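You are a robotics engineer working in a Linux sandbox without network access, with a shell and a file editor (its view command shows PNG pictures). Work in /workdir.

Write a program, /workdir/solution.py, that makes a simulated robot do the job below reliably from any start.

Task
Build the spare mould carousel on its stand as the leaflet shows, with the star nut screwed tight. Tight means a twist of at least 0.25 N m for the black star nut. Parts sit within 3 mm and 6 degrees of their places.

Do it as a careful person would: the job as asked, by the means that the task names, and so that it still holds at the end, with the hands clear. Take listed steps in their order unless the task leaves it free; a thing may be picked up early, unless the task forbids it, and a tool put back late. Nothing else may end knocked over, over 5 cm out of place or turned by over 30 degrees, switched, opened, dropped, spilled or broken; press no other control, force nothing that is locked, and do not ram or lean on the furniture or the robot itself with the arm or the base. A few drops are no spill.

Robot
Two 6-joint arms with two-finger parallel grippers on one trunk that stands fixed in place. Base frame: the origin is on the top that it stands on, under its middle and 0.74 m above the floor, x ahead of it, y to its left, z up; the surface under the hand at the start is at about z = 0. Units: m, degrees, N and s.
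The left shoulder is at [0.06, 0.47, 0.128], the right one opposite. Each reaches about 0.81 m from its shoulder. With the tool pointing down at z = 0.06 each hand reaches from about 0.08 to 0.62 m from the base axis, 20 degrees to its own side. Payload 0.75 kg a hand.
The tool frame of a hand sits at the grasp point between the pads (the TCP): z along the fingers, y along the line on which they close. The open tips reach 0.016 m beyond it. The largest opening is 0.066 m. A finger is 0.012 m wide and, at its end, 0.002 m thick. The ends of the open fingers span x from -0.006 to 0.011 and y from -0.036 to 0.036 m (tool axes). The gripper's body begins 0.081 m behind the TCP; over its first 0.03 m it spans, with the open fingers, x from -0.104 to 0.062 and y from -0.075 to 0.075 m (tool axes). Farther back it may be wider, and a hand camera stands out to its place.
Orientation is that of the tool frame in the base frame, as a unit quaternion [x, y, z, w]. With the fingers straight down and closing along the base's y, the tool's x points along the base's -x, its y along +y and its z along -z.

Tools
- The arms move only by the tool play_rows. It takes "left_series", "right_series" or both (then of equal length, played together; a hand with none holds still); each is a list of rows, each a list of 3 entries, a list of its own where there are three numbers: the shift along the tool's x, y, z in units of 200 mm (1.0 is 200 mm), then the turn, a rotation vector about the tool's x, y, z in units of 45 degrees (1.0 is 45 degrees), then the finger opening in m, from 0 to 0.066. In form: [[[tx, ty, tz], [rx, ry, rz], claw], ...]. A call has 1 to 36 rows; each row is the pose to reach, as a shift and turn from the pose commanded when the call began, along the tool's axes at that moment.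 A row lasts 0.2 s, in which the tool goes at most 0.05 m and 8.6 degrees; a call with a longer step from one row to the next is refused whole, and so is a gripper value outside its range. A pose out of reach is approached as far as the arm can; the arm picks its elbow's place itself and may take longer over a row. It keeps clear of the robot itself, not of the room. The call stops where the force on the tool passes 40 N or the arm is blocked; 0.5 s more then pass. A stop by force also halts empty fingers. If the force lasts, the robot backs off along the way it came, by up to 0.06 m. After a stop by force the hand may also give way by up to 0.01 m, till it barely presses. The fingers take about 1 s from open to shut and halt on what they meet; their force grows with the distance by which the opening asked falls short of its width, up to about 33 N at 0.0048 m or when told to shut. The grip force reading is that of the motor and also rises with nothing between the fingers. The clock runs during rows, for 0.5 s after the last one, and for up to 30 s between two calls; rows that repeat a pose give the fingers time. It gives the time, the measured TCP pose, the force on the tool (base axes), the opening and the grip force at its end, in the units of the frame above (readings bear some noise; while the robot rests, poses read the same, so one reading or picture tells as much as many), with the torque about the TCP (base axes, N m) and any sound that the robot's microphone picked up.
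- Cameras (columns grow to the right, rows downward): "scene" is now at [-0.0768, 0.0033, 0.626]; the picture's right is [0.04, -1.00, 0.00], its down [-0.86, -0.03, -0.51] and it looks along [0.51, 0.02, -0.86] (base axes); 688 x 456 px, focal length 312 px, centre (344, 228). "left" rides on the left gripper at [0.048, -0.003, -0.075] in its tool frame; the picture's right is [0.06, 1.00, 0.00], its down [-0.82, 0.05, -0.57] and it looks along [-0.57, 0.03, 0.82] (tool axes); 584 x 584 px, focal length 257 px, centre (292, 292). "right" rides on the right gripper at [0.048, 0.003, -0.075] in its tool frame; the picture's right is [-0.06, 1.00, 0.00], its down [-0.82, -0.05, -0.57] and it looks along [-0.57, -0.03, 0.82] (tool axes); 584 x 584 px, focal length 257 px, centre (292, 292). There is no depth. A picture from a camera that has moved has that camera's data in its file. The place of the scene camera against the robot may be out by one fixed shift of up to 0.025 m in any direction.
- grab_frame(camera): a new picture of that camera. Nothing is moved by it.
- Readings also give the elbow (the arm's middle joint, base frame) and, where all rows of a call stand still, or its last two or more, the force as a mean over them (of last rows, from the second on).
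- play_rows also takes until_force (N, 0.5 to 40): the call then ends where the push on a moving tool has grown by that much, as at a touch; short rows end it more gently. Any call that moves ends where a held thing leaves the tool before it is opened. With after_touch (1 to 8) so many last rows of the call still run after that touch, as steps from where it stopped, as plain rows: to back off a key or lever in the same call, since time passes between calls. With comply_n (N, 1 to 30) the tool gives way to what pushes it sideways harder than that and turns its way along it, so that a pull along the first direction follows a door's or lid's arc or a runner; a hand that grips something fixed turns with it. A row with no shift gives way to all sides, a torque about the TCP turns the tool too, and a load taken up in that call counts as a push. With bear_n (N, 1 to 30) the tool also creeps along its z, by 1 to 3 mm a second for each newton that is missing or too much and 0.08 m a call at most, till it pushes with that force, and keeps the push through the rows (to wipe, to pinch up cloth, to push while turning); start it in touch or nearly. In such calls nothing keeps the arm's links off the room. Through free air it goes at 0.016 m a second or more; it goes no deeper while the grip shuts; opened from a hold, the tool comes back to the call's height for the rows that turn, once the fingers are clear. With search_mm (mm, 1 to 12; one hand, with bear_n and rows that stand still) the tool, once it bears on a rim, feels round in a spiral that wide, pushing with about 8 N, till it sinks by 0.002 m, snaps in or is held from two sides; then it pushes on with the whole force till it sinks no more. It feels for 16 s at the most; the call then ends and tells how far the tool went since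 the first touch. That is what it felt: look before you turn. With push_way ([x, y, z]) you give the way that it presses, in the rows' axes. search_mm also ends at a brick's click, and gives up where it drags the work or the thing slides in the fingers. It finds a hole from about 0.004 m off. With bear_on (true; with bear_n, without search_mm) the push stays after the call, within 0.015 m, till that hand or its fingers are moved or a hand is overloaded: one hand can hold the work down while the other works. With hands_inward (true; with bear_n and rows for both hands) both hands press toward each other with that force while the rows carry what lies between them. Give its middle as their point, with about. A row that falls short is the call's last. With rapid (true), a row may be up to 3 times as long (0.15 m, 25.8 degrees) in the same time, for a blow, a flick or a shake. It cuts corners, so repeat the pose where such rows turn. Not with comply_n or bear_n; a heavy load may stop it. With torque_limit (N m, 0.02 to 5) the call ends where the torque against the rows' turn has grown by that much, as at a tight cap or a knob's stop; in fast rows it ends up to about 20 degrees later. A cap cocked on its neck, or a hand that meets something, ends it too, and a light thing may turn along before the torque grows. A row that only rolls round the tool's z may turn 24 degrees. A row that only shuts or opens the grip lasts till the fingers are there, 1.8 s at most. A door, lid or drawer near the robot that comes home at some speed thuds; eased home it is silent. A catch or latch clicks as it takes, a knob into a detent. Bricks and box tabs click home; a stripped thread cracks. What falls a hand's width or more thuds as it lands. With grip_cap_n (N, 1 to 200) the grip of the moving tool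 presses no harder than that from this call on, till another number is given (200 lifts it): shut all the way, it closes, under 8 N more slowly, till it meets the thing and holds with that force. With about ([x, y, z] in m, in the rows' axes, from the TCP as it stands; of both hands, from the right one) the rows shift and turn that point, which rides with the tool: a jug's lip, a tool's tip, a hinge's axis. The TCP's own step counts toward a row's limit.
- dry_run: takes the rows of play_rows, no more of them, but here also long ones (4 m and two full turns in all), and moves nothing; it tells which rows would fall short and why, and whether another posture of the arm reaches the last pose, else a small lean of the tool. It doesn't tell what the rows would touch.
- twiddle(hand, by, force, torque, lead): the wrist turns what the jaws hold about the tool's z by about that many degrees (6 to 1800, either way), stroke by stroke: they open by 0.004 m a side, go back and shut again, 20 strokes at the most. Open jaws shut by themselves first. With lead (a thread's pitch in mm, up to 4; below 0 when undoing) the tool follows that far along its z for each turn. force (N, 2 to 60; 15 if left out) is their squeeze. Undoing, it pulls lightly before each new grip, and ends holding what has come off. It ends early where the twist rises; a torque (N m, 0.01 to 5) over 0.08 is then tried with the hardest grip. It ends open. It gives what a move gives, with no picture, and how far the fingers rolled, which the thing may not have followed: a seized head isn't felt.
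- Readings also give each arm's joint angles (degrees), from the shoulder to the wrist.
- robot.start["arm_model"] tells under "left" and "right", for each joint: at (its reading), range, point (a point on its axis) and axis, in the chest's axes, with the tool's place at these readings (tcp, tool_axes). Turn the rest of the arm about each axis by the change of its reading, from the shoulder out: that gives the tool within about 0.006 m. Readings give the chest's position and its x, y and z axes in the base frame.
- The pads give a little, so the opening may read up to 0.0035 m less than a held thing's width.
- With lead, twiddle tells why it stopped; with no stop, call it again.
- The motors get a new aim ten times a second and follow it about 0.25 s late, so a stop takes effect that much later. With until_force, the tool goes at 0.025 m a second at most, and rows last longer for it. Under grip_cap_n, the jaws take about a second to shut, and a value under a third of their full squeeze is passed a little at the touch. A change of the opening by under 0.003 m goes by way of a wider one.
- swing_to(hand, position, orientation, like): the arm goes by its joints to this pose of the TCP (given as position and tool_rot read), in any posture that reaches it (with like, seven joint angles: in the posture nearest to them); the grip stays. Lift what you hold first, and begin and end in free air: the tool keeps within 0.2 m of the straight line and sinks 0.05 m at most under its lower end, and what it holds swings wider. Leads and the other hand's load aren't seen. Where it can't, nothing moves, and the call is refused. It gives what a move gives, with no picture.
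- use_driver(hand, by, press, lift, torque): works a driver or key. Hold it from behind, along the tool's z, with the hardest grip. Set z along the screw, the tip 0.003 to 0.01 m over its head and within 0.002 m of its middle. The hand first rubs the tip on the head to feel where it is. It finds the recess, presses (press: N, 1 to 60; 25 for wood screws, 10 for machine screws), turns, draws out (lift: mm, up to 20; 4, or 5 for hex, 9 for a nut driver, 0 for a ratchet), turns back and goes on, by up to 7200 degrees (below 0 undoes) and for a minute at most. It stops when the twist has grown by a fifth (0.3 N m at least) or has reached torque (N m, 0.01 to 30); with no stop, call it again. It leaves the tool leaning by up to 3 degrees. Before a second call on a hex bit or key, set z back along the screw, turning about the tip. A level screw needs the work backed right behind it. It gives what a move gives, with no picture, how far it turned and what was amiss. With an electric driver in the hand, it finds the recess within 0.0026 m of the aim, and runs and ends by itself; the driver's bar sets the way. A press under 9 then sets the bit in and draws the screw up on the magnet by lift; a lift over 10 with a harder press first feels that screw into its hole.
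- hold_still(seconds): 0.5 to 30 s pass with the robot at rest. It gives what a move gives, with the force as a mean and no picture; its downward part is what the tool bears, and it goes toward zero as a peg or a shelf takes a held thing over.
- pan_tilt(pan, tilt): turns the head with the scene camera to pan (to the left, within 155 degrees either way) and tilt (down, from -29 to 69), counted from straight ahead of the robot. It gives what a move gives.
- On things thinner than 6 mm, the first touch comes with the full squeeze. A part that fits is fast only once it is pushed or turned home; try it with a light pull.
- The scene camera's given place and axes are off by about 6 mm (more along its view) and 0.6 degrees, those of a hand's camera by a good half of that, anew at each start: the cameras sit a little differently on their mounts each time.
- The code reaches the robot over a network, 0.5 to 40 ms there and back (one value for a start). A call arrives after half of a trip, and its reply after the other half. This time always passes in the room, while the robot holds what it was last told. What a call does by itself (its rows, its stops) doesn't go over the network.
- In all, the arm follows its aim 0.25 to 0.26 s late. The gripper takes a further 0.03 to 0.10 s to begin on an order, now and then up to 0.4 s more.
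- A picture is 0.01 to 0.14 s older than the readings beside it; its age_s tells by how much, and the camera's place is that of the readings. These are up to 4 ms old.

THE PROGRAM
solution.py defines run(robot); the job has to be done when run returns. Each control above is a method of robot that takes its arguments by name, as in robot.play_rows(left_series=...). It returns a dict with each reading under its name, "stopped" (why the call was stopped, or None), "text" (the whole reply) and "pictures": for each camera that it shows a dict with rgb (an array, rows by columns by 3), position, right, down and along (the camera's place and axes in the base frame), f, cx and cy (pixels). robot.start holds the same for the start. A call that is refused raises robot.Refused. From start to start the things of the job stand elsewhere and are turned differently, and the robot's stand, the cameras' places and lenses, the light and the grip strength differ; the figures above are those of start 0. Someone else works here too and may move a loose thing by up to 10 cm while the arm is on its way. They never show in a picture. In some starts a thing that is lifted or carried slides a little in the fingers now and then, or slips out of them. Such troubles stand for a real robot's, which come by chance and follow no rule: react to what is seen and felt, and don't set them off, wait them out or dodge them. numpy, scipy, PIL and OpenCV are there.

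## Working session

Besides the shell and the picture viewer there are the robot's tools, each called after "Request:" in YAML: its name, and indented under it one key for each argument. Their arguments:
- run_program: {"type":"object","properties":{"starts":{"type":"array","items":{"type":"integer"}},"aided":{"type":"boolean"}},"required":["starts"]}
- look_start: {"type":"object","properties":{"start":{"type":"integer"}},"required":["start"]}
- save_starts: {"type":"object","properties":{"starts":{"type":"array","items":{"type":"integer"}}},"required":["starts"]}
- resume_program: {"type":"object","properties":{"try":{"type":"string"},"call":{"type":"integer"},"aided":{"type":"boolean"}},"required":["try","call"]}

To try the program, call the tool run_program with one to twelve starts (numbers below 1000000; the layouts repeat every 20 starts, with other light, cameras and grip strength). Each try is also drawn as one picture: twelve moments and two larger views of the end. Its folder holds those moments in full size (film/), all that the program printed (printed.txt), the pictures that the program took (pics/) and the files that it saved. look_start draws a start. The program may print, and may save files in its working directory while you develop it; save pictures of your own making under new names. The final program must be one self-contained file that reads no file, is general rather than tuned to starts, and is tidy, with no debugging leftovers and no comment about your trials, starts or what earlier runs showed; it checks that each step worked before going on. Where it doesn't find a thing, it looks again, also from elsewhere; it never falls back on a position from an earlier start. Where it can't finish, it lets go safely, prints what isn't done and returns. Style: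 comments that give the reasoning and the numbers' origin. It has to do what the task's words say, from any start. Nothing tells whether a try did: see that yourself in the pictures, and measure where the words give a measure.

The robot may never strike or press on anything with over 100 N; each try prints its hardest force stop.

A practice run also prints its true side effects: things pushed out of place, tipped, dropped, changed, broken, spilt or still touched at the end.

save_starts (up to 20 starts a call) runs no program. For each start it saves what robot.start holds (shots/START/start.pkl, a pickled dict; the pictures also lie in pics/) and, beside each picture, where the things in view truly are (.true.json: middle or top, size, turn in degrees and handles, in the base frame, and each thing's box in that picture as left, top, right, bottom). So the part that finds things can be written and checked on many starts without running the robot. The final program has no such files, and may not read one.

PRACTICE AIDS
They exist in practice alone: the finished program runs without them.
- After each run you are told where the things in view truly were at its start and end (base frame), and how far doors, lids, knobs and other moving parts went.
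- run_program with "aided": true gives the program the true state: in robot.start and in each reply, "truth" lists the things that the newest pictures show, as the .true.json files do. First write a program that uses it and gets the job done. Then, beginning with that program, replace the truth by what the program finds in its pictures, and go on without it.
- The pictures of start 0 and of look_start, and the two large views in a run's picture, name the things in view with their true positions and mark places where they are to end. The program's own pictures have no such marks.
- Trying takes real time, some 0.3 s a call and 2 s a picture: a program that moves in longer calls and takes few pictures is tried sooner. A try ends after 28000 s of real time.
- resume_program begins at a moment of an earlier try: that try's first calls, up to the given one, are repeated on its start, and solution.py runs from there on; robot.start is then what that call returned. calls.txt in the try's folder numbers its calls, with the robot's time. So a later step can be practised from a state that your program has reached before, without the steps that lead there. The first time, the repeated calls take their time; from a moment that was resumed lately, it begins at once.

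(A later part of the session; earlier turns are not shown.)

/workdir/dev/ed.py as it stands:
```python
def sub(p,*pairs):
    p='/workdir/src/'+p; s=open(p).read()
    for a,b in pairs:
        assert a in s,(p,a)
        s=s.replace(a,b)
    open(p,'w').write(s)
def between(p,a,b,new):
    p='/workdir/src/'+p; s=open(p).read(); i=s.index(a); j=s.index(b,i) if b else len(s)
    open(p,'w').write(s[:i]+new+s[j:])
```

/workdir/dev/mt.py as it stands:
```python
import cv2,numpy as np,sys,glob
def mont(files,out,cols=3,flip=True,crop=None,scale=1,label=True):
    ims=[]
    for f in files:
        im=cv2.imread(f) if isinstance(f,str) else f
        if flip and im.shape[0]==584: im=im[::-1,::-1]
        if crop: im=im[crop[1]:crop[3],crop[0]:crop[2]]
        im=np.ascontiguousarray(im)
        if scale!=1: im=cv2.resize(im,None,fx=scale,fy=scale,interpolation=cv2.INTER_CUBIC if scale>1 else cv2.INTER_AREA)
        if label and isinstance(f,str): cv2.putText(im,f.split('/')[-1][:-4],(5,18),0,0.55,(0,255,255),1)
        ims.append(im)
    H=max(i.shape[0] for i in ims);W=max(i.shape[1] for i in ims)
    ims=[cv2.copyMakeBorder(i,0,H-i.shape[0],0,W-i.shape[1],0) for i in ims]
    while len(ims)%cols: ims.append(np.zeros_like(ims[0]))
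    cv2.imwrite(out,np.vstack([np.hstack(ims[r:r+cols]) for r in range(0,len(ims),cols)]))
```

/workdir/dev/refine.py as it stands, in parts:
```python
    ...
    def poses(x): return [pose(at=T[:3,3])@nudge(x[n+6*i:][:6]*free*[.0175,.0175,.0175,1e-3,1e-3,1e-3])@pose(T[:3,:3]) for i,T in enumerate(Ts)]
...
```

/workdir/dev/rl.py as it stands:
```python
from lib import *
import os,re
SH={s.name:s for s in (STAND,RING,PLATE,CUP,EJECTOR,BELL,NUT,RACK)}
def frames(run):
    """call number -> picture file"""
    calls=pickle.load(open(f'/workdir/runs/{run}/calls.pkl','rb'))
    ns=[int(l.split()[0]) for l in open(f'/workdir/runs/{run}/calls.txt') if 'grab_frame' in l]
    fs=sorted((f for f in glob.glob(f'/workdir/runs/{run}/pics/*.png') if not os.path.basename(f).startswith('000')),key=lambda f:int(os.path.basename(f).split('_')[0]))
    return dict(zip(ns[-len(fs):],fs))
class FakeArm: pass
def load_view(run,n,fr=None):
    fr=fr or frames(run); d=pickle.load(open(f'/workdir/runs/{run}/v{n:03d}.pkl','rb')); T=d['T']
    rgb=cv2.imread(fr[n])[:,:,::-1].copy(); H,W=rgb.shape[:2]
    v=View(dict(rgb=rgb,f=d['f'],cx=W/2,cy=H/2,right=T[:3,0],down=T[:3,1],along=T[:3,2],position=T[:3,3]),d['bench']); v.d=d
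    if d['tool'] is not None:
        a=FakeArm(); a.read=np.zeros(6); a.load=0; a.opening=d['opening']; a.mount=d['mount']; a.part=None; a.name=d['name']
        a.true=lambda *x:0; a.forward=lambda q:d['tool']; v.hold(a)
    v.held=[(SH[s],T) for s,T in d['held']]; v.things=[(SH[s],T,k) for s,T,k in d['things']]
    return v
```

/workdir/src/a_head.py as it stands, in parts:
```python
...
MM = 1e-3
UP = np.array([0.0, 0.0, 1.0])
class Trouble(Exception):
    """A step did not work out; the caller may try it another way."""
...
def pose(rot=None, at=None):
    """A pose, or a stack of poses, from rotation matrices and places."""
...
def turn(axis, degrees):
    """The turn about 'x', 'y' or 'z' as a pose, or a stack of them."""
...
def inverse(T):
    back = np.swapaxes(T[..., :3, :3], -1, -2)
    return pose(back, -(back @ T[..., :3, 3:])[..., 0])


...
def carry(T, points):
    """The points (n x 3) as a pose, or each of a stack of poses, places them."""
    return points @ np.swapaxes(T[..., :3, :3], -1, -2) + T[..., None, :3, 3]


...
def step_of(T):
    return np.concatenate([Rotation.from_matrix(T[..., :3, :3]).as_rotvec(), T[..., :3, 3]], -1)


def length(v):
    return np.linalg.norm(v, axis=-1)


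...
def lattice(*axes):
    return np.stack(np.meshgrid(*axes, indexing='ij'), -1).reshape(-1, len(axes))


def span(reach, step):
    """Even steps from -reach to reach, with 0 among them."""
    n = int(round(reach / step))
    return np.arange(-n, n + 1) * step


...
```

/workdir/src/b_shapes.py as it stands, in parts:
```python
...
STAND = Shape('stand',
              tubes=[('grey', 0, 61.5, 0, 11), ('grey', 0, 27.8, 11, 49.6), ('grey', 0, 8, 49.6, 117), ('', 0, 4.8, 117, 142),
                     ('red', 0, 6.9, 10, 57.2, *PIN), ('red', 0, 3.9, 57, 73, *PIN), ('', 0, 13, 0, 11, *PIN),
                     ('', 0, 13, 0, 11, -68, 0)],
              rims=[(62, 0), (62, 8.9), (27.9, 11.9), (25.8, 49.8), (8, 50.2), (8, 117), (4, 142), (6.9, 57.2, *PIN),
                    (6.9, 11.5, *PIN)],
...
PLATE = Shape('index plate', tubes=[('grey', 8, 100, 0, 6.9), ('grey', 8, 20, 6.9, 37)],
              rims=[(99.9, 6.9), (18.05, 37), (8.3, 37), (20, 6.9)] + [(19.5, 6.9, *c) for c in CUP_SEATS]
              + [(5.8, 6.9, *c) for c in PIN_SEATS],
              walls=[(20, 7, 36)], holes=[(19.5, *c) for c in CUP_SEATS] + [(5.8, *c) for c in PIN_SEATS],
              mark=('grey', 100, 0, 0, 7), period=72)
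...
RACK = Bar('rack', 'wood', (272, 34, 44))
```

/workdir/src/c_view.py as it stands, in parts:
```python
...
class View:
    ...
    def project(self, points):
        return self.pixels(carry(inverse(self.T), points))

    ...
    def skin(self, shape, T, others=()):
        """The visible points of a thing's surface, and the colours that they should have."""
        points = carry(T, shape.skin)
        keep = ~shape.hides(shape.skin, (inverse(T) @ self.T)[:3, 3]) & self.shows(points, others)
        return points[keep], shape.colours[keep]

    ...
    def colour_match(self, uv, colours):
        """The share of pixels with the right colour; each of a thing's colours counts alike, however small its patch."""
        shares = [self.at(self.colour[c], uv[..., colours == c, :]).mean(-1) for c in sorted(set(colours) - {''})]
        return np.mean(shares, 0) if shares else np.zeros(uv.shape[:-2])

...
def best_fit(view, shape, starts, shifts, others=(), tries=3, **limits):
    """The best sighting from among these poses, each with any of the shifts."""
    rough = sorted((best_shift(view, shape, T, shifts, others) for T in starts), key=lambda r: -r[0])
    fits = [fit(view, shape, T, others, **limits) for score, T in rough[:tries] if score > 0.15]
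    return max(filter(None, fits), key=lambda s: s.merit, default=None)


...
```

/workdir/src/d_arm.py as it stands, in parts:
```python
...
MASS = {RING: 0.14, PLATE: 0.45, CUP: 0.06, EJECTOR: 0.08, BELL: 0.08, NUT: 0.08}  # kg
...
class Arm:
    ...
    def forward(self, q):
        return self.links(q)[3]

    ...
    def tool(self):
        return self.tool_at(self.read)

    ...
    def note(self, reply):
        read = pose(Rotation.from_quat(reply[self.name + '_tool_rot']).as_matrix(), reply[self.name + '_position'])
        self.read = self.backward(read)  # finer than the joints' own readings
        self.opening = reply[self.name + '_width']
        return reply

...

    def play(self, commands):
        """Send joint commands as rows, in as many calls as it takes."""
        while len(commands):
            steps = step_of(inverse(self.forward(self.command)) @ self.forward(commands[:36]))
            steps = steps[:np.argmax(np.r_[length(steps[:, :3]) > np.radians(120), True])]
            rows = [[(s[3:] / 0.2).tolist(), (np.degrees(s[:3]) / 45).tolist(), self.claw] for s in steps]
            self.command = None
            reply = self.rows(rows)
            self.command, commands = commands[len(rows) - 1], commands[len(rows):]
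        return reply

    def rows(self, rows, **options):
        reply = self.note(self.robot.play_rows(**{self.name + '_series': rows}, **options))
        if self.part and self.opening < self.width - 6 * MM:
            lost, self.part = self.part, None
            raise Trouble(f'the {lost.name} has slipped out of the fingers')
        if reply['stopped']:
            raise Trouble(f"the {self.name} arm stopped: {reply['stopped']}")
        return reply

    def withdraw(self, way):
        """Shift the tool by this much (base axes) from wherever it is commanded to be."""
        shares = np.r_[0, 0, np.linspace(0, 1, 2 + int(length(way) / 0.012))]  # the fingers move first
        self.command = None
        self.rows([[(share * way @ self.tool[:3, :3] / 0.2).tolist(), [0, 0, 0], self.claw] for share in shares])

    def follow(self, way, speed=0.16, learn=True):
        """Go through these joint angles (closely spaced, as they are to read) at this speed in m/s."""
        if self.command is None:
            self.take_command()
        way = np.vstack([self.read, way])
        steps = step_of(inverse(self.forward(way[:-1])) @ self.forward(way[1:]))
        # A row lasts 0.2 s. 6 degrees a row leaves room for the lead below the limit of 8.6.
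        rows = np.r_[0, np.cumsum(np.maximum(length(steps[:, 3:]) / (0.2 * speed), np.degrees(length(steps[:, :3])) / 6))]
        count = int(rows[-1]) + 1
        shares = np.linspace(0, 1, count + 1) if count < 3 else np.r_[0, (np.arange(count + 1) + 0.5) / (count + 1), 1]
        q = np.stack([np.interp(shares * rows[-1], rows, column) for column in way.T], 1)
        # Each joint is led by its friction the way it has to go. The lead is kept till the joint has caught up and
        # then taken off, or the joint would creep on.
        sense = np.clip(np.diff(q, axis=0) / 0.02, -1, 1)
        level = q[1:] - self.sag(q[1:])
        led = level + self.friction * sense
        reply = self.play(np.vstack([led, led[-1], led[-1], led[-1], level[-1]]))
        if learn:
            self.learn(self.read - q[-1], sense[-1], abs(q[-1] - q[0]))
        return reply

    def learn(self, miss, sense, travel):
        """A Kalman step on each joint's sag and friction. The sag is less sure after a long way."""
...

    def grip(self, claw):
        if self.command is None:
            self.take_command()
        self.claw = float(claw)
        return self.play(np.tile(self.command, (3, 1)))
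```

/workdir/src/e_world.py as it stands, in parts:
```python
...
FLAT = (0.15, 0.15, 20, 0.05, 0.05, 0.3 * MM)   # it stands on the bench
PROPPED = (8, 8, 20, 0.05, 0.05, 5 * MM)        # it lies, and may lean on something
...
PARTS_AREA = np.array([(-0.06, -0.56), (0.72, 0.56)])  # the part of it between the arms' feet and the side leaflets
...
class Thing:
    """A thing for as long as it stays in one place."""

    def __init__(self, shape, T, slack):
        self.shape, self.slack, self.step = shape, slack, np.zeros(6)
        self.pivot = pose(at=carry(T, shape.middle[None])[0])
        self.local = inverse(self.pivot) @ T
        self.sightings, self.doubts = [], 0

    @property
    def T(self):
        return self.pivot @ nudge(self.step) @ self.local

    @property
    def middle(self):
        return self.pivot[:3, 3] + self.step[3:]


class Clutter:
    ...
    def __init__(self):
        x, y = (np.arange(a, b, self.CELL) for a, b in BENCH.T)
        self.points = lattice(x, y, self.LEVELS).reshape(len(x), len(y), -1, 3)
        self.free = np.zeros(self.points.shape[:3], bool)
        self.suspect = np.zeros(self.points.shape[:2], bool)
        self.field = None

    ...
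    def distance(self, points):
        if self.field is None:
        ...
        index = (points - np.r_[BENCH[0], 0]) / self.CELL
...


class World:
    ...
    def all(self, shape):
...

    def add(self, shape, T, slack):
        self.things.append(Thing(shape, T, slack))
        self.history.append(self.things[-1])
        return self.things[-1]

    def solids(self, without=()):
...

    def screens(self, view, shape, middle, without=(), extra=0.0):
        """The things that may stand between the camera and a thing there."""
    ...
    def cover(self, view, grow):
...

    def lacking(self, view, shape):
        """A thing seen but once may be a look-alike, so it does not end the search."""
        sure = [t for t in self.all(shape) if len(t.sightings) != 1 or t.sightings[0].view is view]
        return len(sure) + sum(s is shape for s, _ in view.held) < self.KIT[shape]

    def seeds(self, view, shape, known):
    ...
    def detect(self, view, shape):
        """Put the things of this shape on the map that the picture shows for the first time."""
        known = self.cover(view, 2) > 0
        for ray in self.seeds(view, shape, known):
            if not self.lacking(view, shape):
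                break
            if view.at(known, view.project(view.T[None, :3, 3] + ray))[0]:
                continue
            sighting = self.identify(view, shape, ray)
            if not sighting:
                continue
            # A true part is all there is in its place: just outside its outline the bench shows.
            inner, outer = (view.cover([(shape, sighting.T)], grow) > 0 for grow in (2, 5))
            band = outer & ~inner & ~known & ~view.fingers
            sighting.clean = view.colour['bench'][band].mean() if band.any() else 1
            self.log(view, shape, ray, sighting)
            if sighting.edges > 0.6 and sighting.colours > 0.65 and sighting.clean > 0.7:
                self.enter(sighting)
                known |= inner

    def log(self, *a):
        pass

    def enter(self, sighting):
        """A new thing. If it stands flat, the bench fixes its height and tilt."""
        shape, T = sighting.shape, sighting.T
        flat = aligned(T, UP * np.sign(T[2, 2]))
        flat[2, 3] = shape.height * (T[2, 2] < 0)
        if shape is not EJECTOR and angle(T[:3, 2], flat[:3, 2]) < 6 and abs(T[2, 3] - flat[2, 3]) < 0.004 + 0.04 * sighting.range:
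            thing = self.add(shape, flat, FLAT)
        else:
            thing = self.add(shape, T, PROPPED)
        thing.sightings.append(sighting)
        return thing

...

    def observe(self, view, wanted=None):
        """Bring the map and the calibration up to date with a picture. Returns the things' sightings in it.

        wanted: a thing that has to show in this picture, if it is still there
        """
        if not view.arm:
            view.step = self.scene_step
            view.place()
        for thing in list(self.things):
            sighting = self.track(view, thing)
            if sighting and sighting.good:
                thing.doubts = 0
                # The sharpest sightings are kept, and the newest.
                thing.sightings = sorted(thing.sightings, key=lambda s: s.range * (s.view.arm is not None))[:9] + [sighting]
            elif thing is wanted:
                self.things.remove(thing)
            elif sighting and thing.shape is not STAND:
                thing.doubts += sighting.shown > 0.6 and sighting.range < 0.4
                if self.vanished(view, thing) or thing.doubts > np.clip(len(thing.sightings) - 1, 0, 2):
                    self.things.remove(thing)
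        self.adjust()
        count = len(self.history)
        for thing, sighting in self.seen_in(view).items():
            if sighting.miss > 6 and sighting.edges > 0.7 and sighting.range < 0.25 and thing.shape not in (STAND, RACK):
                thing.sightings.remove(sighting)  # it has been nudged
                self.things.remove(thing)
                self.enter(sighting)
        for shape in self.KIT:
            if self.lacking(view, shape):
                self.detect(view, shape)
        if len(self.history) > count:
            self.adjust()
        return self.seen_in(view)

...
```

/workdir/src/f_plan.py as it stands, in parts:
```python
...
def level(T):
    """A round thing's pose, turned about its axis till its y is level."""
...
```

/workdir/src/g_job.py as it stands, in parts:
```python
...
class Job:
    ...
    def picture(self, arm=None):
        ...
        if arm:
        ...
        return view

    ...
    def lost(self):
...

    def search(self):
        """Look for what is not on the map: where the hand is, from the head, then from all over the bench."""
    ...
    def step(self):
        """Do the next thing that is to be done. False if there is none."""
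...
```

```bash
cd /workdir; sed -n 100,228p runs/012_start22/log.txt | cut -c1-200; cd dev; python3 -c "
from mt import mont
r='/workdir/runs/012_start22/o%03d.jpg'
mont([r%n for n in (205,224,228,260,294,296)],'/workdir/view/a.png',3,scale=.85)"
```

```text
164 sinks -1 [-0.67  0.03  2.64]
165 sinks -1 [-0.52 -0.58  1.72]
168   look right step [-0.07 -0.04 -0.03 -0.33  0.19  0.18] nu9/0 mo9/0 mo9/1 mo8/0 | map 17
168 placed True [-0.03  0.15  1.22 -0.74 -0.07  0.38]
168 PLAN ejector [ 0.13 -0.32  0.01] right tilt 45 cost 1.01 final
170   look right step [-0.02  0.06 -0.12  0.57  0.16 -0.07] be8/1 ej7/1 | map 17
170 pick ejector moved [ 0.18  0.12 -0.25] room 1.014
172 at [-0.2  -0.91 -0.48]
173 grip 0.0316
176 held 1 (0.92, 0.6, array([-0.27, -0.25,  0.12,  0.2 , -0.13, -0.31]))
176   look right step [-0.01  0.06  0.07  0.26  0.44 -0.32] nu9/0 mo7/1 | map 16
181 sinks 42 [ 1.    0.52 44.05]
182 sinks 37 [ 0.65  0.13 38.01]
185   look right step [-0.07  0.03 -0.04  0.24  0.07  0.02] nu10/1 mo9/1 mo9/1 ej10/0 | map 17
185 placed True [ 0.34 -0.08 -0.09  1.25  0.42 -0.67]
185 PLAN ejector [ 0.39 -0.18  0.01] right tilt 65 cost 1.703 final
187   look right step [-0.01 -0.01  0.    0.09  0.36  0.26] ej5/1 | map 17
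187 pick ejector moved [-0.1  -0.09  0.01] room 1.031
189 at [ 0.43 -0.25  0.44]
190 grip 0.0319
194 held 1 (0.89, 0.74, array([-0.11, -1.31,  0.09, -5.36, -0.18,  0.37]))
194   look right step [ 0.03  0.15 -0.06 -0.67 -0.07  0.48] mo9/1 mo10/1 mo9/1 mo9/1 | map 16
196 held 1 (0.88, 0.7, array([ 0.04, -0.  , -0.  ,  0.2 , -0.08, -0.13]))
196   look right step [ 0.01  0.12 -0.02 -0.51 -0.24  0.31] mo9/1 mo10/1 mo9/1 mo9/0 | map 16
201 sinks 42 [ 0.94 -2.08 43.46]
202 sinks 37 [ 1.54 -1.05 39.84]
205   look right step [-0.01  0.02 -0.03 -0.23 -0.01  0.17] mo9/1 mo9/1 mo10/1 mo9/1 mo9/0 | map 17
205 placed False [0. 0. 0. 0. 0. 0.]
205 PLAN ejector [ 0.54 -0.32  0.01] right tilt 65 cost 3.407 final
207   look right step [ 0.08  0.1  -0.04  0.35 -0.35  0.22] ra8/10 ej9/1 ej8/1 | map 17
207 pick ejector moved [0.42 0.11 0.06] room 0.4946
210 at [-0.65 -0.23  0.16]
211 grip 0.0317
214 held 1 (0.72, 0.71, array([-0.2 , -0.45,  0.  , -6.25,  0.38, -0.2 ]))
214   look right step [-0.07 -0.07 -0.07  0.14 -0.11  0.2 ] mo9/1 mo9/1 | map 16
216 held 1 (0.93, 0.62, array([ 0.  , -0.97,  0.02,  1.53, -0.14,  0.21]))
216   look right step [-0.01  0.01 -0.01 -0.12 -0.23  0.5 ] mo9/0 | map 16
220 sinks 42 [ 1.18 -1.19 42.76]
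221 sinks 37 [ 0.92 -1.61 37.81]
224   look right step [-0.01 -0.04 -0.02 -0.22 -0.02  0.28] mo9/1 mo9/1 | map 17
224 placed False [ 0.  0.  0. -0.  0.  0.]
224 PLAN ejector [0.33 0.46 0.03] left tilt 20 cost 3.471 final
228   look left step [0. 0. 0. 0. 0. 0.]  | map 16
228 TROUBLE the ejector is not where it was
228 PLAN ejector [ 0.6  -0.25  0.01] right tilt 65 cost 5.729 final
229 TROUBLE no free way
229 PLAN ejector [ 0.6  -0.25  0.01] right tilt 105 cost 4.729 [ 0.13 -0.22  0.  ]
231   look right step [ 0.02 -0.02  0.01 -0.02 -0.31  0.28] ej9/1 | map 16
231 pick ejector moved [-0.37  0.12  0.31] room 0.7712
234 at [-0.45  0.18 -1.  ]
235 grip 0.0318
239 held 1 (0.82, 0.72, array([-0.32,  0.35, -0.05, -0.86, -0.32, -0.3 ]))
239   look right step [ 0.11  0.07  0.04  0.56 -0.23 -0.42] ra9/2 | map 15
241 sinks -0.5 [ 1.04 -2.39 -0.45]
244   look right step [ 0.09  0.08  0.02  0.38 -0.21 -0.24] ra9/2 ej8/0 | map 16
244 placed False [0. 0. 0. 0. 0. 0.]
244 PLAN ejector [ 0.16 -0.23  0.01] right tilt 55 cost 3.7 final
246   look right step [ 0.    0.02 -0.05  0.1   0.06  0.1 ] ra9/1 ej10/1 ej7/1 | map 16
246 pick ejector moved [-0.26  0.38  0.52] room 0.8956
249 at [0.77 0.46 0.48]
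250 grip 0.0317
253 held 1 (0.79, 0.63, array([ 1.09,  4.82,  0.07, -3.73,  0.76, -1.45]))
253   look right step [ 0.09  0.01  0.05 -0.17  0.45  0.29] mo10/1 mo9/1 mo9/0 mo9/1 | map 15
256 sinks 42 [-1.02  1.43 45.16]
257 sinks 37 [ 1.22  0.91 37.61]
260   look right step [ 0.05 -0.02  0.08 -0.22  0.38  0.33] mo9/2 mo9/1 mo9/1 mo9/1 | map 16
260 placed False [0. 0. 0. 0. 0. 0.]
260 PLAN ejector [ 0.37 -0.34  0.01] right tilt 77 cost 7.707 [ 0.13 -0.22  0.  ]
262   look right step [ 0.01 -0.04 -0.04 -0.5   0.37  0.25] ej7/3 | map 16
262 pick ejector moved [-0.16  0.42  0.31] room -0.04129
266 at [ 0.46 -0.56 -0.08]
267 grip 0.0319
270 held 1 (0.82, 0.71, array([ 0.47,  4.3 , -0.07, -3.08,  0.43, -0.02]))
270   look right step [ 0.03  0.04  0.01  0.03 -0.04 -0.16] ra10/1 | map 15
272 sinks -0.5 [-0.11 -0.7  -0.83]
275   look right step [ 0.03  0.01  0.02 -0.   -0.16 -0.07] ra9/1 | map 15
275 placed False [0. 0. 0. 0. 0. 0.]
275 SEARCH [('ejector', 4)]
277   look right step [-0.02 -0.03 -0.04 -0.36  0.19 -0.08] be9/3 ej9/0 | map 16
277 PLAN ejector [ 0.16 -0.22  0.01] right tilt 45 cost 3.149 final
279   look right step [-0.02 -0.02 -0.01 -0.2   0.21 -0.01] ej7/0 | map 16
279 pick ejector moved [-0.07  0.07 -0.65] room 0.8952
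282 at [ 0.23 -0.16  0.36]
283 grip 0.0319
286 held 1 (0.9, 0.65, array([-0.3 , -0.9 ,  0.15,  1.35, -0.24, -0.03]))
286   look right step [-0.04  0.07 -0.01  0.02 -0.06 -0.65] nu10/0 mo9/1 mo8/1 | map 15
290 sinks 42 [-0.17  0.44 42.63]
291 sinks 37 [ 0.24 -0.39 38.25]
294   look right step [-0.06  0.01  0.03  0.21 -0.14 -0.08] nu10/1 mo9/1 mo9/1 ej10/0 | map 16
294 placed True [ 0.09 -0.11  2.29  0.25 -0.46 -0.33]
297   look left step [ 0.    0.03 -0.06  0.05 -0.04 -0.01] pl9/2 mo9/2 mo9/1 mo9/2 mo9/1 mo9/1 ej10/0 ej10/0 ej10/1 | map 14
297 SEARCH [('ejector', 3)]
299   look left step [-0.03 -0.06  0.04  0.06 -0.12  0.09] pl8/1 mo7/2 mo9/1 mo9/2 mo8/1 mo8/1 ej10/2 ej10/3 | map 14
301   look scene step [  0.25  -0.95  -0.59 -11.94  -0.85   5.44]  | map 14
303   look left step [ 0.   -0.01 -0.    0.    0.23  0.19] be9/0 pl8/1 mo8/1 mo9/0 mo9/1 mo8/1 | map 14
306   look right step [-0.07 -0.02 -0.01 -0.22  0.11 -0.37] be9/2 | map 14
309   look left step [-0.05 -0.01 -0.01  0.27  0.01  0.2 ] mo8/1 mo9/1 mo9/1 | map 14
312   look right step [ 0.   -0.09 -0.03 -0.44 -0.27 -0.01]  | map 14
315   look left step [-0.06 -0.01 -0.   -0.07  0.03  0.  ]  | map 14
317   look left step [-0.   -0.01 -0.03 -0.01 -0.12 -0.07] be9/3 pl9/2 mo8/2 mo9/1 mo9/2 mo8/1 mo9/1 ej10/2 ej10/4 ej10/1 | map 14
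320   look right step [-0.08 -0.   -0.01 -0.14  0.2  -0.12] ra9/1 be9/3 mo9/0 mo9/1 | map 14
323   look left step [-0.01 -0.   -0.09 -0.2   0.02  0.07] nu8/1 pl7/1 mo8/2 mo9/3 mo9/1 ej10/1 | map 14
325   look left step [-0.06  0.03  0.03  0.01  0.09 -0.16]  | map 14
328   look right step [-0.05  0.04 -0.05  0.    0.14  0.2 ]  | map 14
331   look right step [-0.   -0.07 -0.09 -0.4  -0.21 -0.07]  | map 14
334   look left step [0. 0. 0. 0. 0. 0.]  | map 14
334 TROUBLE no ejector is in sight
334 SEARCH [('ejector', 3)]
337   look left step [-0.02  0.03 -0.02  0.15  0.1   0.02]  | map 14
339   look scene step [  0.25  -0.95  -0.6  -11.93  -0.83   5.52]  | map 14
341   look left step [ 0.04 -0.01  0.    0.05  0.15  0.14] be9/0 pl8/1 mo8/1 mo9/1 mo9/1 mo8/1 | map 14
344   look right step [-0.06 -0.03 -0.03 -0.19  0.16 -0.41] be9/2 | map 14
347   look left step [-0.03 -0.03  0.02  0.22 -0.09  0.13] mo9/1 mo9/1 mo9/1 | map 14
350   look right step [ 0.04 -0.07 -0.01 -0.36 -0.35  0.09]  | map 14
353   look left step [ 0.01  0.01  0.04 -0.04 -0.17  0.1 ]  | map 14
355   look left step [ 0.04 -0.04 -0.02  0.03 -0.05 -0.  ] be9/3 pl9/2 mo9/2 mo9/1 mo9/2 mo8/1 mo9/1 ej10/2 ej10/3 ej9/2 | map 14
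358   look right step [-0.07 -0.01 -0.03 -0.2   0.22 -0.08] ra9/1 be9/2 mo9/1 mo9/1 | map 14
361   look left step [ 0.02 -0.03 -0.07 -0.14 -0.07 -0.06] nu8/1 pl8/1 mo8/2 mo9/2 mo9/1 ej10/4 | map 14
364   look right step [-0.   -0.05 -0.08 -0.19 -0.31 -0.15] ra10/1 | map 14
367   look left step [0. 0. 0. 0. 0. 0.]  | map 14
370   look right step [-0.08  0.03 -0.02 -0.05  0.26  0.21]  | map 14
373   look right step [ 0.01 -0.08 -0.1  -0.42 -0.18 -0.03]  | map 14
376   look left step [0. 0. 0. 0. 0. 0.]  | map 14
376 TROUBLE there is no way to take a ejector
376 TROUBLE there is no way to take a ejector
376 TROUBLE there is no way to take a ejector
377 [ 0.11  0.63 -0.55 -1.99  2.54 -4.29  0.   -0.02 -0.04 -0.01 -0.21  0.  ] [-0.03 -0.22 -0.04  0.04 -0.12 -0.11] [0.14 0.62 0.43 0.09 0.17 0.11]
377 [ 0.42 -0.03 -0.    0.16 -0.72  1.45  0.    0.   -0.07 -0.12 -0.03  0.  ] [-0.03 -0.32  0.12  0.01 -0.21 -0.1 ] [0.12 0.66 0.41 0.13 0.22 0.17]
377 cpu 251.7 time 1053[ WARN:0@0.134] global loadsave.cpp:275 findDecoder imread_('/workdir/runs/012_start22/o296.jpg'): can't open/read file: check file path/integrity
Traceback (most recent call last):
  File "<string>", line 4, in <module>
    mont([r%n for n in (205,224,228,260,294,296)],'/workdir/view/a.png',3,scale=.85)
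    ~~~~^^^^^^^^^^^^^^^^^^^^^^^^^^^^^^^^^^^^^^^^^^^^^^^^^^^^^^^^^^^^^^^^^^^^^^^^^^^^
  File "/workdir/dev/mt.py", line 6, in mont
    if flip and im.shape[0]==584: im=im[::-1,::-1]
                ^^^^^^^^
AttributeError: 'NoneType' object has no attribute 'shape'
```

View /workdir/view/a.png

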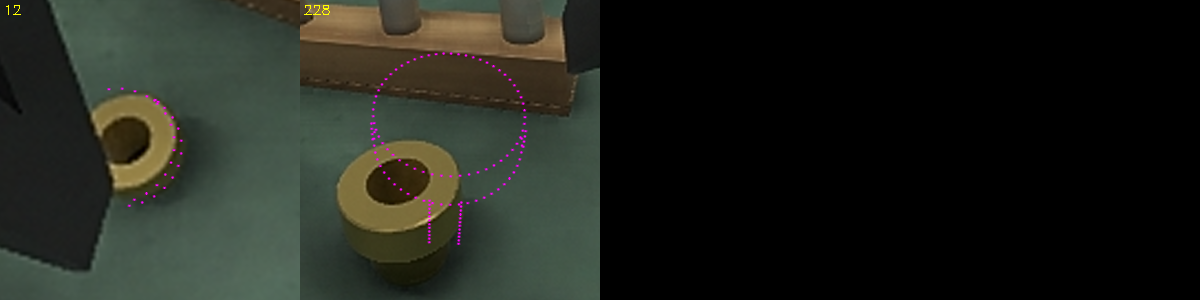

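```bash
cd /workdir/dev; python3 -c "
from mt import mont
r='/workdir/runs/012_start22/o%03d.jpg'
mont([r%n for n in (194,196,205,214,216,224,253,260,297)],'/workdir/view/a.png',3,scale=.9)"
```

```text
(no output)
```

View /workdir/view/a.png

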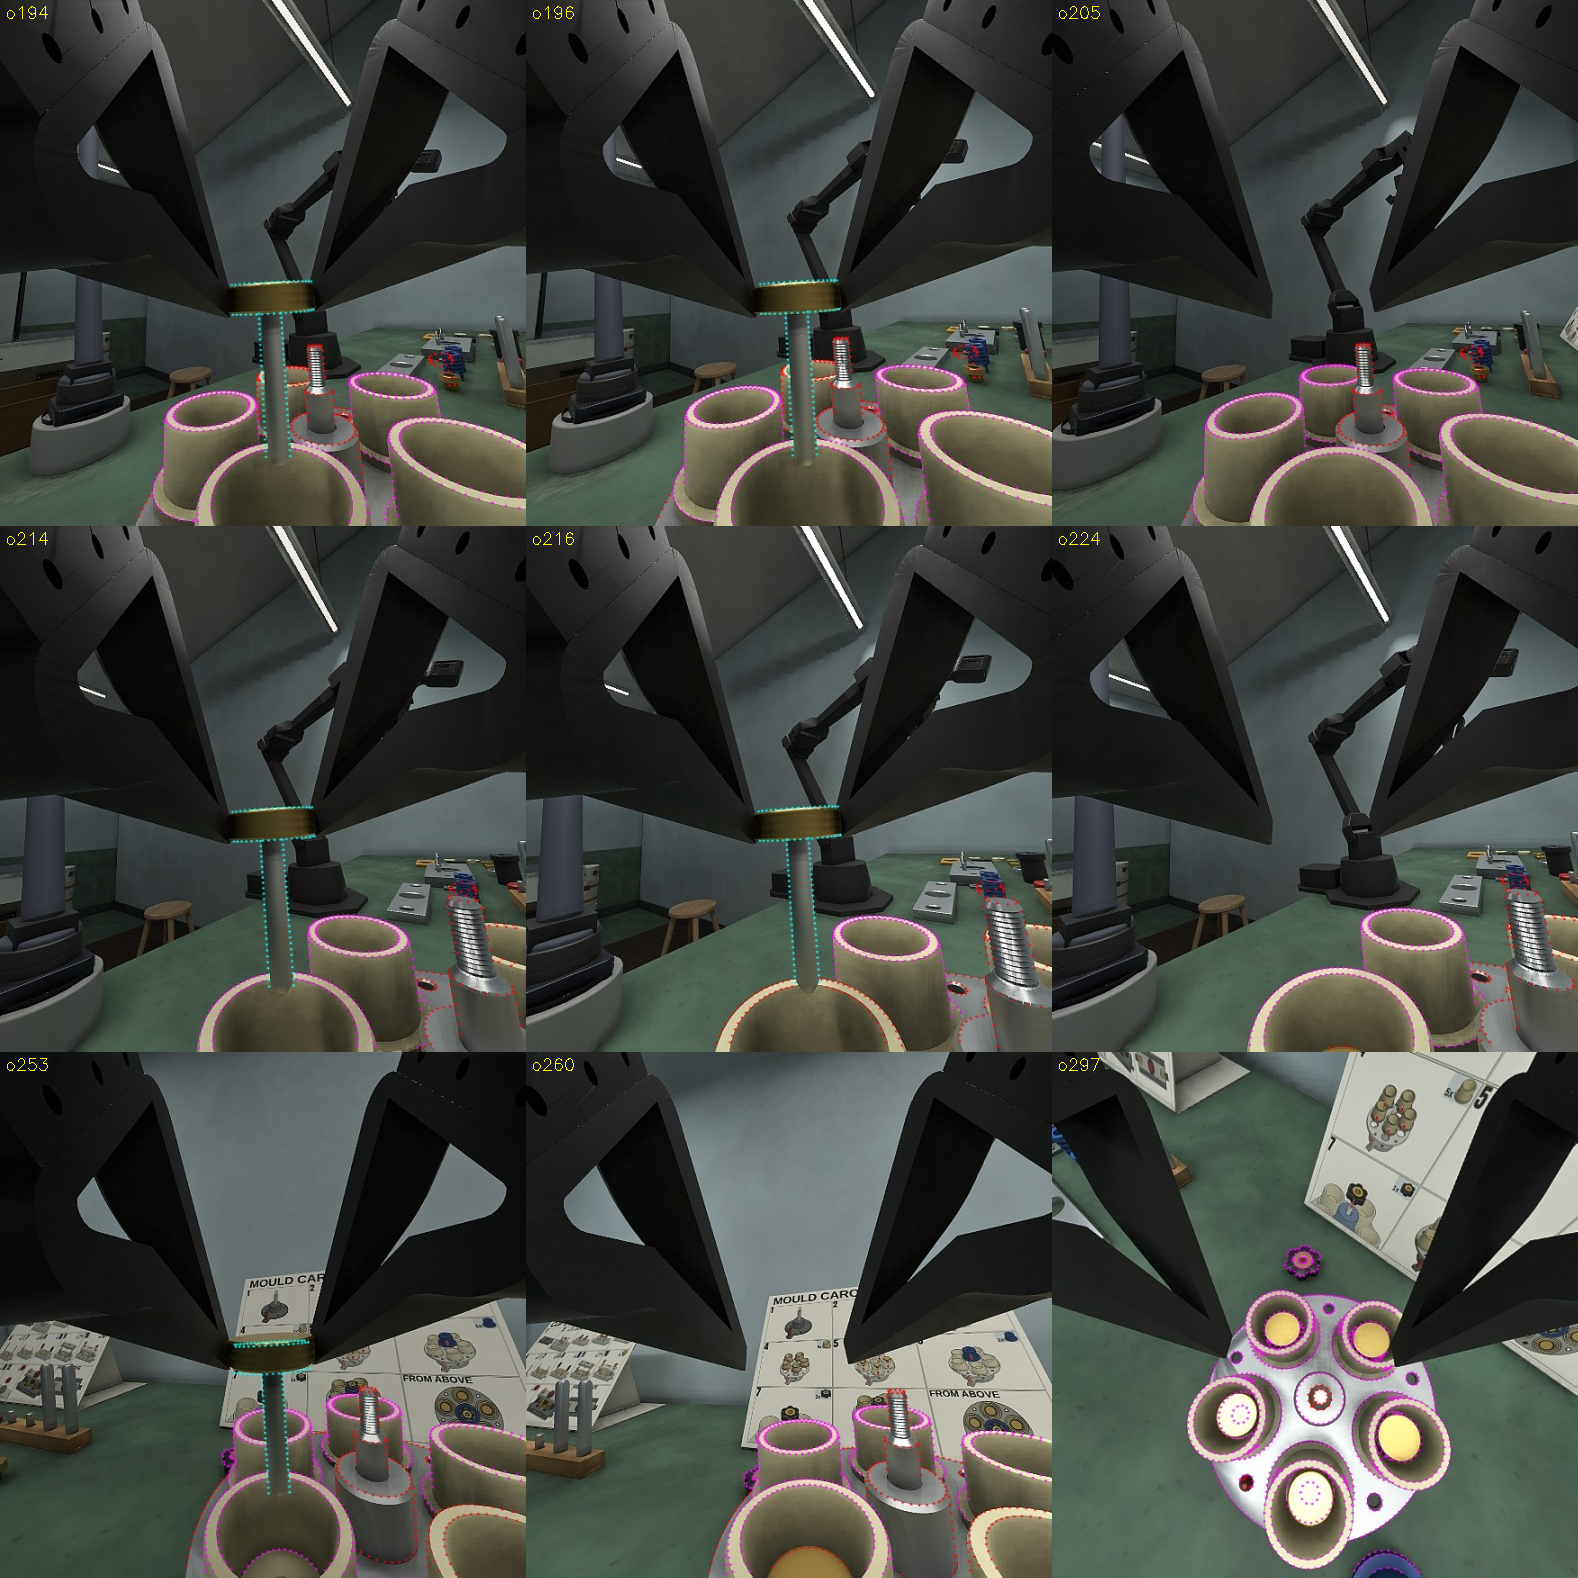

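```bash
cd /workdir/dev; cat > p1.py <<'EOF'
from ed import *
between('d_arm.py','    def play(self, commands):','    def follow(self',
'''    def play(self, commands):
        """Send joint commands as rows, in as many calls as it takes."""
        while len(commands):
            steps = step_of(inverse(self.forward(self.command)) @ self.forward(commands[:36]))
            steps = steps[:np.argmax(np.r_[length(steps[:, :3]) > np.radians(120), True])]
            self.rows(steps[:, 3:], np.degrees(steps[:, :3]))
            self.command, commands = commands[len(steps) - 1], commands[len(steps):]

    def rows(self, shifts, turns, **options):
        """Move from wherever the tool is commanded to be, in its own axes. True if a torque_limit has ended it."""
        rows = [[(s / 0.2).tolist(), (t / 45).tolist(), self.claw] for s, t in zip(*np.broadcast_arrays(shifts, turns))]
        self.command = None
        stopped = self.note(self.robot.play_rows(**{self.name + '_series': rows}, **options))['stopped']
        if self.part and (self.opening < self.width - 6 * MM or 'left the tool' in (stopped or '')):
            lost, self.part = self.part, None
            raise Trouble(f'the {lost.name} has slipped out of the fingers')
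        if stopped and 'torque grew' not in stopped:
            raise Trouble(f'the {self.name} arm stopped: {stopped}')
        return bool(stopped)

    def withdraw(self, way):
        """Shift the tool by this much (base axes)."""
        shares = np.r_[0, 0, np.linspace(0, 1, 2 + int(length(way) / 0.012))]  # the fingers move first
        self.rows(shares[:, None] * way @ self.tool[:3, :3], 0)

    def roll(self, degrees, pace, sink=0.0, **options):
        """Turn the tool about its z by the pace (degrees) a row, as it sinks along it. Only the last joint turns."""
        shares = np.linspace(0, 1, 2 + int(abs(degrees) / pace))[1:, None]
        return self.rows(shares * sink * UP, shares * degrees * UP, **options)

    @property
    def rolled(self):
        """The last joint's angle, counted the way that a right-hand thread is tightened."""
        return self.side * self.read[5]

''')
sub('d_arm.py',('''        reply = self.play(np.vstack([led, led[-1], led[-1], led[-1], level[-1]]))
        if learn:
            self.learn(self.read - q[-1], sense[-1], abs(q[-1] - q[0]))
        return reply
''','''        self.play(np.vstack([led, led[-1], led[-1], led[-1], level[-1]]))
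        if learn:
            self.learn(self.read - q[-1], sense[-1], abs(q[-1] - q[0]))
'''))
between('d_arm.py','    def grip(self, claw):',None,'''    def grip(self, claw):
        command, self.claw = self.command, float(claw)
        self.rows(np.zeros((3, 3)), 0)
        self.command = command
''')
sub('e_world.py',('''    def __init__(self, shape, T, slack):
        self.shape, self.slack, self.step = shape, slack, np.zeros(6)
''','''    def __init__(self, shape, T, slack, expected):
        self.shape, self.slack, self.step = shape, slack, np.zeros(6)
        self.expected = expected     # there was a reason to think it here before it was seen
        self.fixed = shape is STAND  # it cannot move, whatever a picture seems to show
'''),
('''    @property
    def middle(self):
        return self.pivot[:3, 3] + self.step[3:]
''','''    @property
    def middle(self):
        return self.pivot[:3, 3] + self.step[3:]

    @property
    def sure(self):
        """One sighting alone may be of a look-alike, such as the brass guide bush of the other kit."""
        return self.expected + len(self.sightings) > 1
'''),
('''    def add(self, shape, T, slack):
        self.things.append(Thing(shape, T, slack))''','''    def add(self, shape, T, slack, expected=True):
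        self.things.append(Thing(shape, T, slack, expected))'''),
('''        """A thing seen but once may be a look-alike, so it does not end the search."""
        sure = [t for t in self.all(shape) if len(t.sightings) != 1 or t.sightings[0].view is view]
        return len(sure) + sum(s is shape for s, _ in view.held) < self.KIT[shape]
''','''        """Whether there is more to find. A doubtful thing from an earlier picture does not end the search."""
        counted = [t for t in self.all(shape) if t.sure or t.expected or t.sightings[0].view is view]
        return len(counted) + sum(s is shape for s, _ in view.held) < self.KIT[shape]
'''),
('''            sighting.clean = view.colour['bench'][band].mean() if band.any() else 1
            self.log(view, shape, ray, sighting)
            if sighting.edges > 0.6 and sighting.colours > 0.65 and sighting.clean > 0.7:
                self.enter(sighting)
                known |= inner

    def log(self, *a):
        pass

    def enter(self, sighting):
''','''            if sighting.edges > 0.6 and sighting.colours > 0.65 and (band & view.colour['bench']).sum() >= 0.7 * band.sum():
                self.enter(sighting)
                known |= inner

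    def detect_fallen(self, view, shape):
        """A part that has fallen may lie any way up and on anything. It is sought wherever its colour is unexplained."""
        colour, radius, mark = shape.mark
        eye = view.T[:3, 3]
        alike = [(s, T) for s, T in self.solids() + view.held if colour in (s.mark[0], *s.colours)]
        patch = ndimage.binary_opening(view.colour[colour] & ~view.fingers & (view.cover(alike, 2) == 0), iterations=2)
        labels, count = ndimage.label(patch)
        areas = np.bincount(labels.ravel())[1:]
        # Its axis points any way: even steps of about 16 degrees over the sphere.
        k = np.arange(160)
        turns = turn('z', 137.5 * k) @ turn('y', np.degrees(np.arccos(1 - k / 79.5)))
        if shape.period:
            turns = (turns[:12 if shape is PLATE else 160, None] @ turn('z', np.arange(0, shape.period, 15))).reshape(-1, 4, 4)
        fits = []
        for label in np.argsort(-areas)[:12]:
            middle = np.array(ndimage.center_of_mass(labels == label + 1))[::-1]
            ray = view.T[:3, :3] @ np.r_[(middle - view.centre) / view.f, 1]
            for height in np.arange(0.015, 0.15, 0.03):
                spot = eye + ray * (height - eye[2]) / min(ray[2], -0.4)
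                size = radius * view.f / length(spot - eye)
                if (0.15 < areas[label] / (np.pi * size ** 2) < 3 and ray[2] < -0.4 and (abs(spot[:2] - PARTS_AREA.mean(0))
                                                                                         < np.ptp(PARTS_AREA, axis=0) / 2).all()):
                    fits += self.fit_anyhow(view, shape, pose(at=spot) @ turns @ pose(at=-mark))
        best = max(fits, key=lambda s: s.merit, default=None)
        if best and best.edges > 0.68 and best.colours > 0.65 and best.shown > 0.45:
            self.enter(best)

    def fit_anyhow(self, view, shape, starts):
        """Sightings from the likeliest of these poses. A part has to rest on something and cannot be inside it."""
        def gap(poses):
            hull = carry(poses, shape.hull[::2])
            return np.min([hull[..., 2]] + [s.distance(carry(inverse(T), hull)) for s, T in near], 0).min(-1)

        middle = carry(starts[0], shape.mark[2][None])[0]
        near = [(s, T) for s, T in self.solids() if s.distance(carry(inverse(T), middle[None]))[0] < 2 * shape.reach]
        starts = starts[abs(gap(starts)) < 0.016]
        if not len(starts):
            return []
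        across = lattice(span(0.4 * shape.mark[1], 0.08 * shape.mark[1]), span(0.4 * shape.mark[1], 0.08 * shape.mark[1]), [0])
        shifts, others = across @ view.T[:3, :3].T, self.screens(view, shape, middle)
        uv = view.project(carry(starts, shape.skin[::2])[:, None] + shifts[::3, None])
        rough = view.colour_match(uv, shape.colours[::2]).max(1)
        best = rough.max() > 0.55 and best_fit(view, shape, starts[np.argsort(-rough)[:40]], shifts, others, 4,
                                               slack=(12, 12, 12, 0.02, 0.02, 0.02), reaches=(8, 5, 3.5, 2.5, 2, 2))
        return [best] if best and abs(gap(best.T)) < 0.008 else []

    def enter(self, sighting, expected=False):
'''),
("self.add(shape, flat, FLAT)","self.add(shape, flat, FLAT, expected)"),
("self.add(shape, T, PROPPED)","self.add(shape, T, PROPPED, expected)"),
('''    def observe(self, view, wanted=None):
        """Bring the map and the calibration up to date with a picture. Returns the things' sightings in it.

        wanted: a thing that has to show in this picture, if it is still there
''','''    def observe(self, view, wanted=None, thorough=False):
        """Bring the map and the calibration up to date with a picture. Returns the things' sightings in it.

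        wanted: a thing that has to show in this picture, if it is still there
        thorough: also look for parts that do not lie on the bench in one of their usual ways
'''),
("elif sighting and thing.shape is not STAND:","elif sighting and not thing.fixed:"),
("and thing.shape not in (STAND, RACK):","and not thing.fixed and thing.shape is not RACK:"),
('''                self.things.remove(thing)
                self.enter(sighting)
''','''                self.things.remove(thing)
                self.enter(sighting, expected=True)
'''),
('''                self.detect(view, shape)
''','''                self.detect(view, shape)
            if thorough and shape in MASS and self.lacking(view, shape):
                self.detect_fallen(view, shape)
'''))
EOF
python3 p1.py; cat t22.py | head -40; ls ../runs/012_start20 ../runs/012_start21 | grep -c . ; grep -nE 'PLAN|TROUBLE|SEARCH|placed|>>|cpu' ../runs/012_start21/log.txt | cut -c1-170
```

```text
from rl import *
from scipy.optimize import least_squares
np.set_printoptions(precision=2)
RUNS=['011_start0','012_start20','012_start21','012_start22']
def gather(shape,runs=RUNS,near=.19):
    out=[]
    for run in runs:
        fr=frames(run)
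        for n in fr:
            if not os.path.exists(f'/workdir/runs/{run}/v{n:03d}.pkl'): continue
            d=pickle.load(open(f'/workdir/runs/{run}/v{n:03d}.pkl','rb'))
            c=[(T,'held') for s,T in d['held'] if s==shape.name]+[(T,'map') for s,T,k in d['things'] if s==shape.name and k and length(T[:3,3]-d['T'][:3,3])<near]
            for T,kind in c: out.append((run,n,T,kind))
    return out
def refine2(make,p,items,rounds=(6,4,3,2,2),sig=1.5):
    """items: (view,T,sigmas6 (deg,mm; base axes),others)"""
    p=np.array(p,float); p0=p.copy(); n=len(p); m=len(items); x=np.zeros(n+6*m); U=np.array([.01745]*3+[1e-3]*3)
    S=np.concatenate([[sig]*n]+[it[2] for it in items])
    for reach in rounds:
      for it_ in range(2):
        p=p0+x[:n]; sh=make(p); eps=1e-4; Ss=[make(p+eps*e) for e in np.eye(n)]; H=np.diag(1/S**2); g=-x/S**2; res=[]; P=[]
        for i,(v,T0,_,oth) in enumerate(items):
            mid=pose(at=carry(T0,sh.middle[None])[0]); f=lambda s:mid@nudge(s*U)@inverse(mid)@T0
            s=x[n+6*i:][:6]; T=f(s); P.append(T); eye=(inverse(T)@v.T)[:3,3]; pitch=3*length(eye-sh.middle)/v.f
            pts,_=sh.outline(eye,pitch); keep=~sh.hides(pts,eye)&v.shows(carry(T,pts),oth); _,uv,nr=v.outline(sh,T,oth)
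            if len(uv)<10: continue
            pr,st=v.profiles(uv,nr,reach); off,sg=peaks(length((pr[:,2:]-pr[:,:-2])*[sh.shade,1,1]),st[1:-1],reach)
            w=np.clip((sg-2)/10,0,1)/(1+(off/(.3*reach))**2)
            cols=[]
            for s2 in Ss:
                q=s2.outline(eye,pitch)[0]
                cols.append(((v.project(carry(T,q[keep]))-uv)*nr).sum(1)/eps if len(q)==len(pts) else np.zeros(len(uv)))
            cols+=[((v.project(carry(f(s+1e-4*e),pts[keep]))-uv)*nr).sum(1)/1e-4 for e in np.eye(6)]
            J=np.array(cols).T; idx=np.r_[np.arange(n),n+6*i+np.arange(6)]
            H[np.ix_(idx,idx)]+=J.T@(J*w[:,None]); g[idx]+=J.T@(w*off); res.append(np.mean((abs(off)<1)&(sg>3.5)))
        x+=np.linalg.solve(H,g)
    print('params',p0+x[:n],'edges',np.round(res,2),np.mean(res).round(3))
    return make(p0+x[:n]),P
if __name__=='__main__':
    items=[]
444
10: 25 PLAN ejector [ 0.39 -0.03  0.01] right tilt 55 cost 2.037 [ 0.44 -0.26  0.  ]
19: 42 placed True [-0.13  4.64  0.03 -2.95  0.01 -0.47]
20: 42 PLAN ejector [ 0.32 -0.02  0.02] right tilt 65 cost 2.741 [ 0.34 -0.12  0.  ]
29: 56 placed True [ 0.41 -1.19 -0.12 -0.18  1.65 -3.37]
30: 56 PLAN thrust ring [0.59 0.39 0.  ] left tilt 12 cost 2.683 final
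40: 80 placed True [-0.    0.2   0.02  0.37 -0.09 -1.51]
41: 80 PLAN index plate [0.18 0.21 0.02] left tilt 0 cost 0.2683 final
52: 98 placed True [-0.14  0.05  0.15 -0.02  0.2   0.56]
53: 98 PLAN cup mould [ 0.15 -0.14  0.02] left tilt 30 cost 0.4668 final
62:118 placed True [ 0.11 -0.09 -0.5   0.28 -0.5   0.32]
63:118 PLAN cup mould [ 0.28 -0.21  0.02] right tilt 15 cost 0.5648 final
68:126    >> play_rows {} stopped in row 8 (right hand): the held thing left the tool; the commanded pose is now the measured one | right joints allow a turn about the to
69:126 TROUBLE the cup mould has slipped out of the fingers
70:127 SEARCH [('cup mould', 4)]
72:130 PLAN cup mould [ 0.5  -0.38  0.02] right tilt 15 cost 0.3142 final
81:144 placed True [ 0.03  0.11  0.11 -0.58  0.22  0.36]
82:144 PLAN cup mould [ 0.47 -0.16  0.02] right tilt 30 cost 0.5874 final
94:170 placed True [-0.09  0.06  0.    0.25 -0.56  0.41]
95:170 PLAN cup mould [0.11 0.02 0.02] left tilt 30 cost 0.9766 final
104:188 placed True [-0.04 -0.07 -0.53 -0.48  0.24  0.46]
105:188 PLAN cup mould [ 0.28 -0.21  0.02] right tilt 30 cost 4.951 final
114:204 placed True [ 0.02 -0.07 -0.95  0.26  0.66  0.35]
115:204 PLAN ejector [ 0.17 -0.29  0.01] right tilt 35 cost 0.8715 final
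125:221 placed True [-0.18  0.11 -5.78  0.8  -0.35 -0.03]
126:221 PLAN ejector [ 0.42 -0.24  0.01] right tilt 45 cost 1.282 final
136:237 placed False [0. 0. 0. 0. 0. 0.]
137:237 PLAN ejector [ 0.36 -0.14  0.01] right tilt 55 cost 1.497 final
147:257 placed False [0. 0. 0. 0. 0. 0.]
148:257 PLAN ejector [ 0.26 -0.1   0.01] right tilt 65 cost 4.051 final
176:305 TROUBLE the ejector does not go in
185:317 placed True [-2.48  0.94  0.53 -0.49  0.02 -0.24]
186:317 PLAN ejector [ 0.18 -0.2   0.01] right tilt 35 cost 2.92 final
196:334 placed True [-0.14  0.13 -7.08  0.34 -0.35 -0.66]
197:334 PLAN ejector [ 0.3  -0.37  0.01] right tilt 105 cost 5.114 [ 0.32 -0.22  0.  ]
206:348 placed True [-3.55 -0.14  0.71  0.71  1.59 -0.4 ]
207:348 PLAN ejector [ 0.3  -0.2   0.01] right tilt 35 cost 3.015 final
217:365 placed True [-0.21  0.01 -6.71  0.07  0.04 -0.82]
219:368 SEARCH [('ejector', 3)]
234:406 TROUBLE no ejector is in sight
235:406 SEARCH [('ejector', 3)]
250:445 TROUBLE no ejector is in sight
251:445 SEARCH [('ejector', 3)]
266:484 TROUBLE no ejector is in sight
267:484 SEARCH [('ejector', 3)]
282:523 TROUBLE no ejector is in sight
285:524 cpu 312.4 time 1418
```

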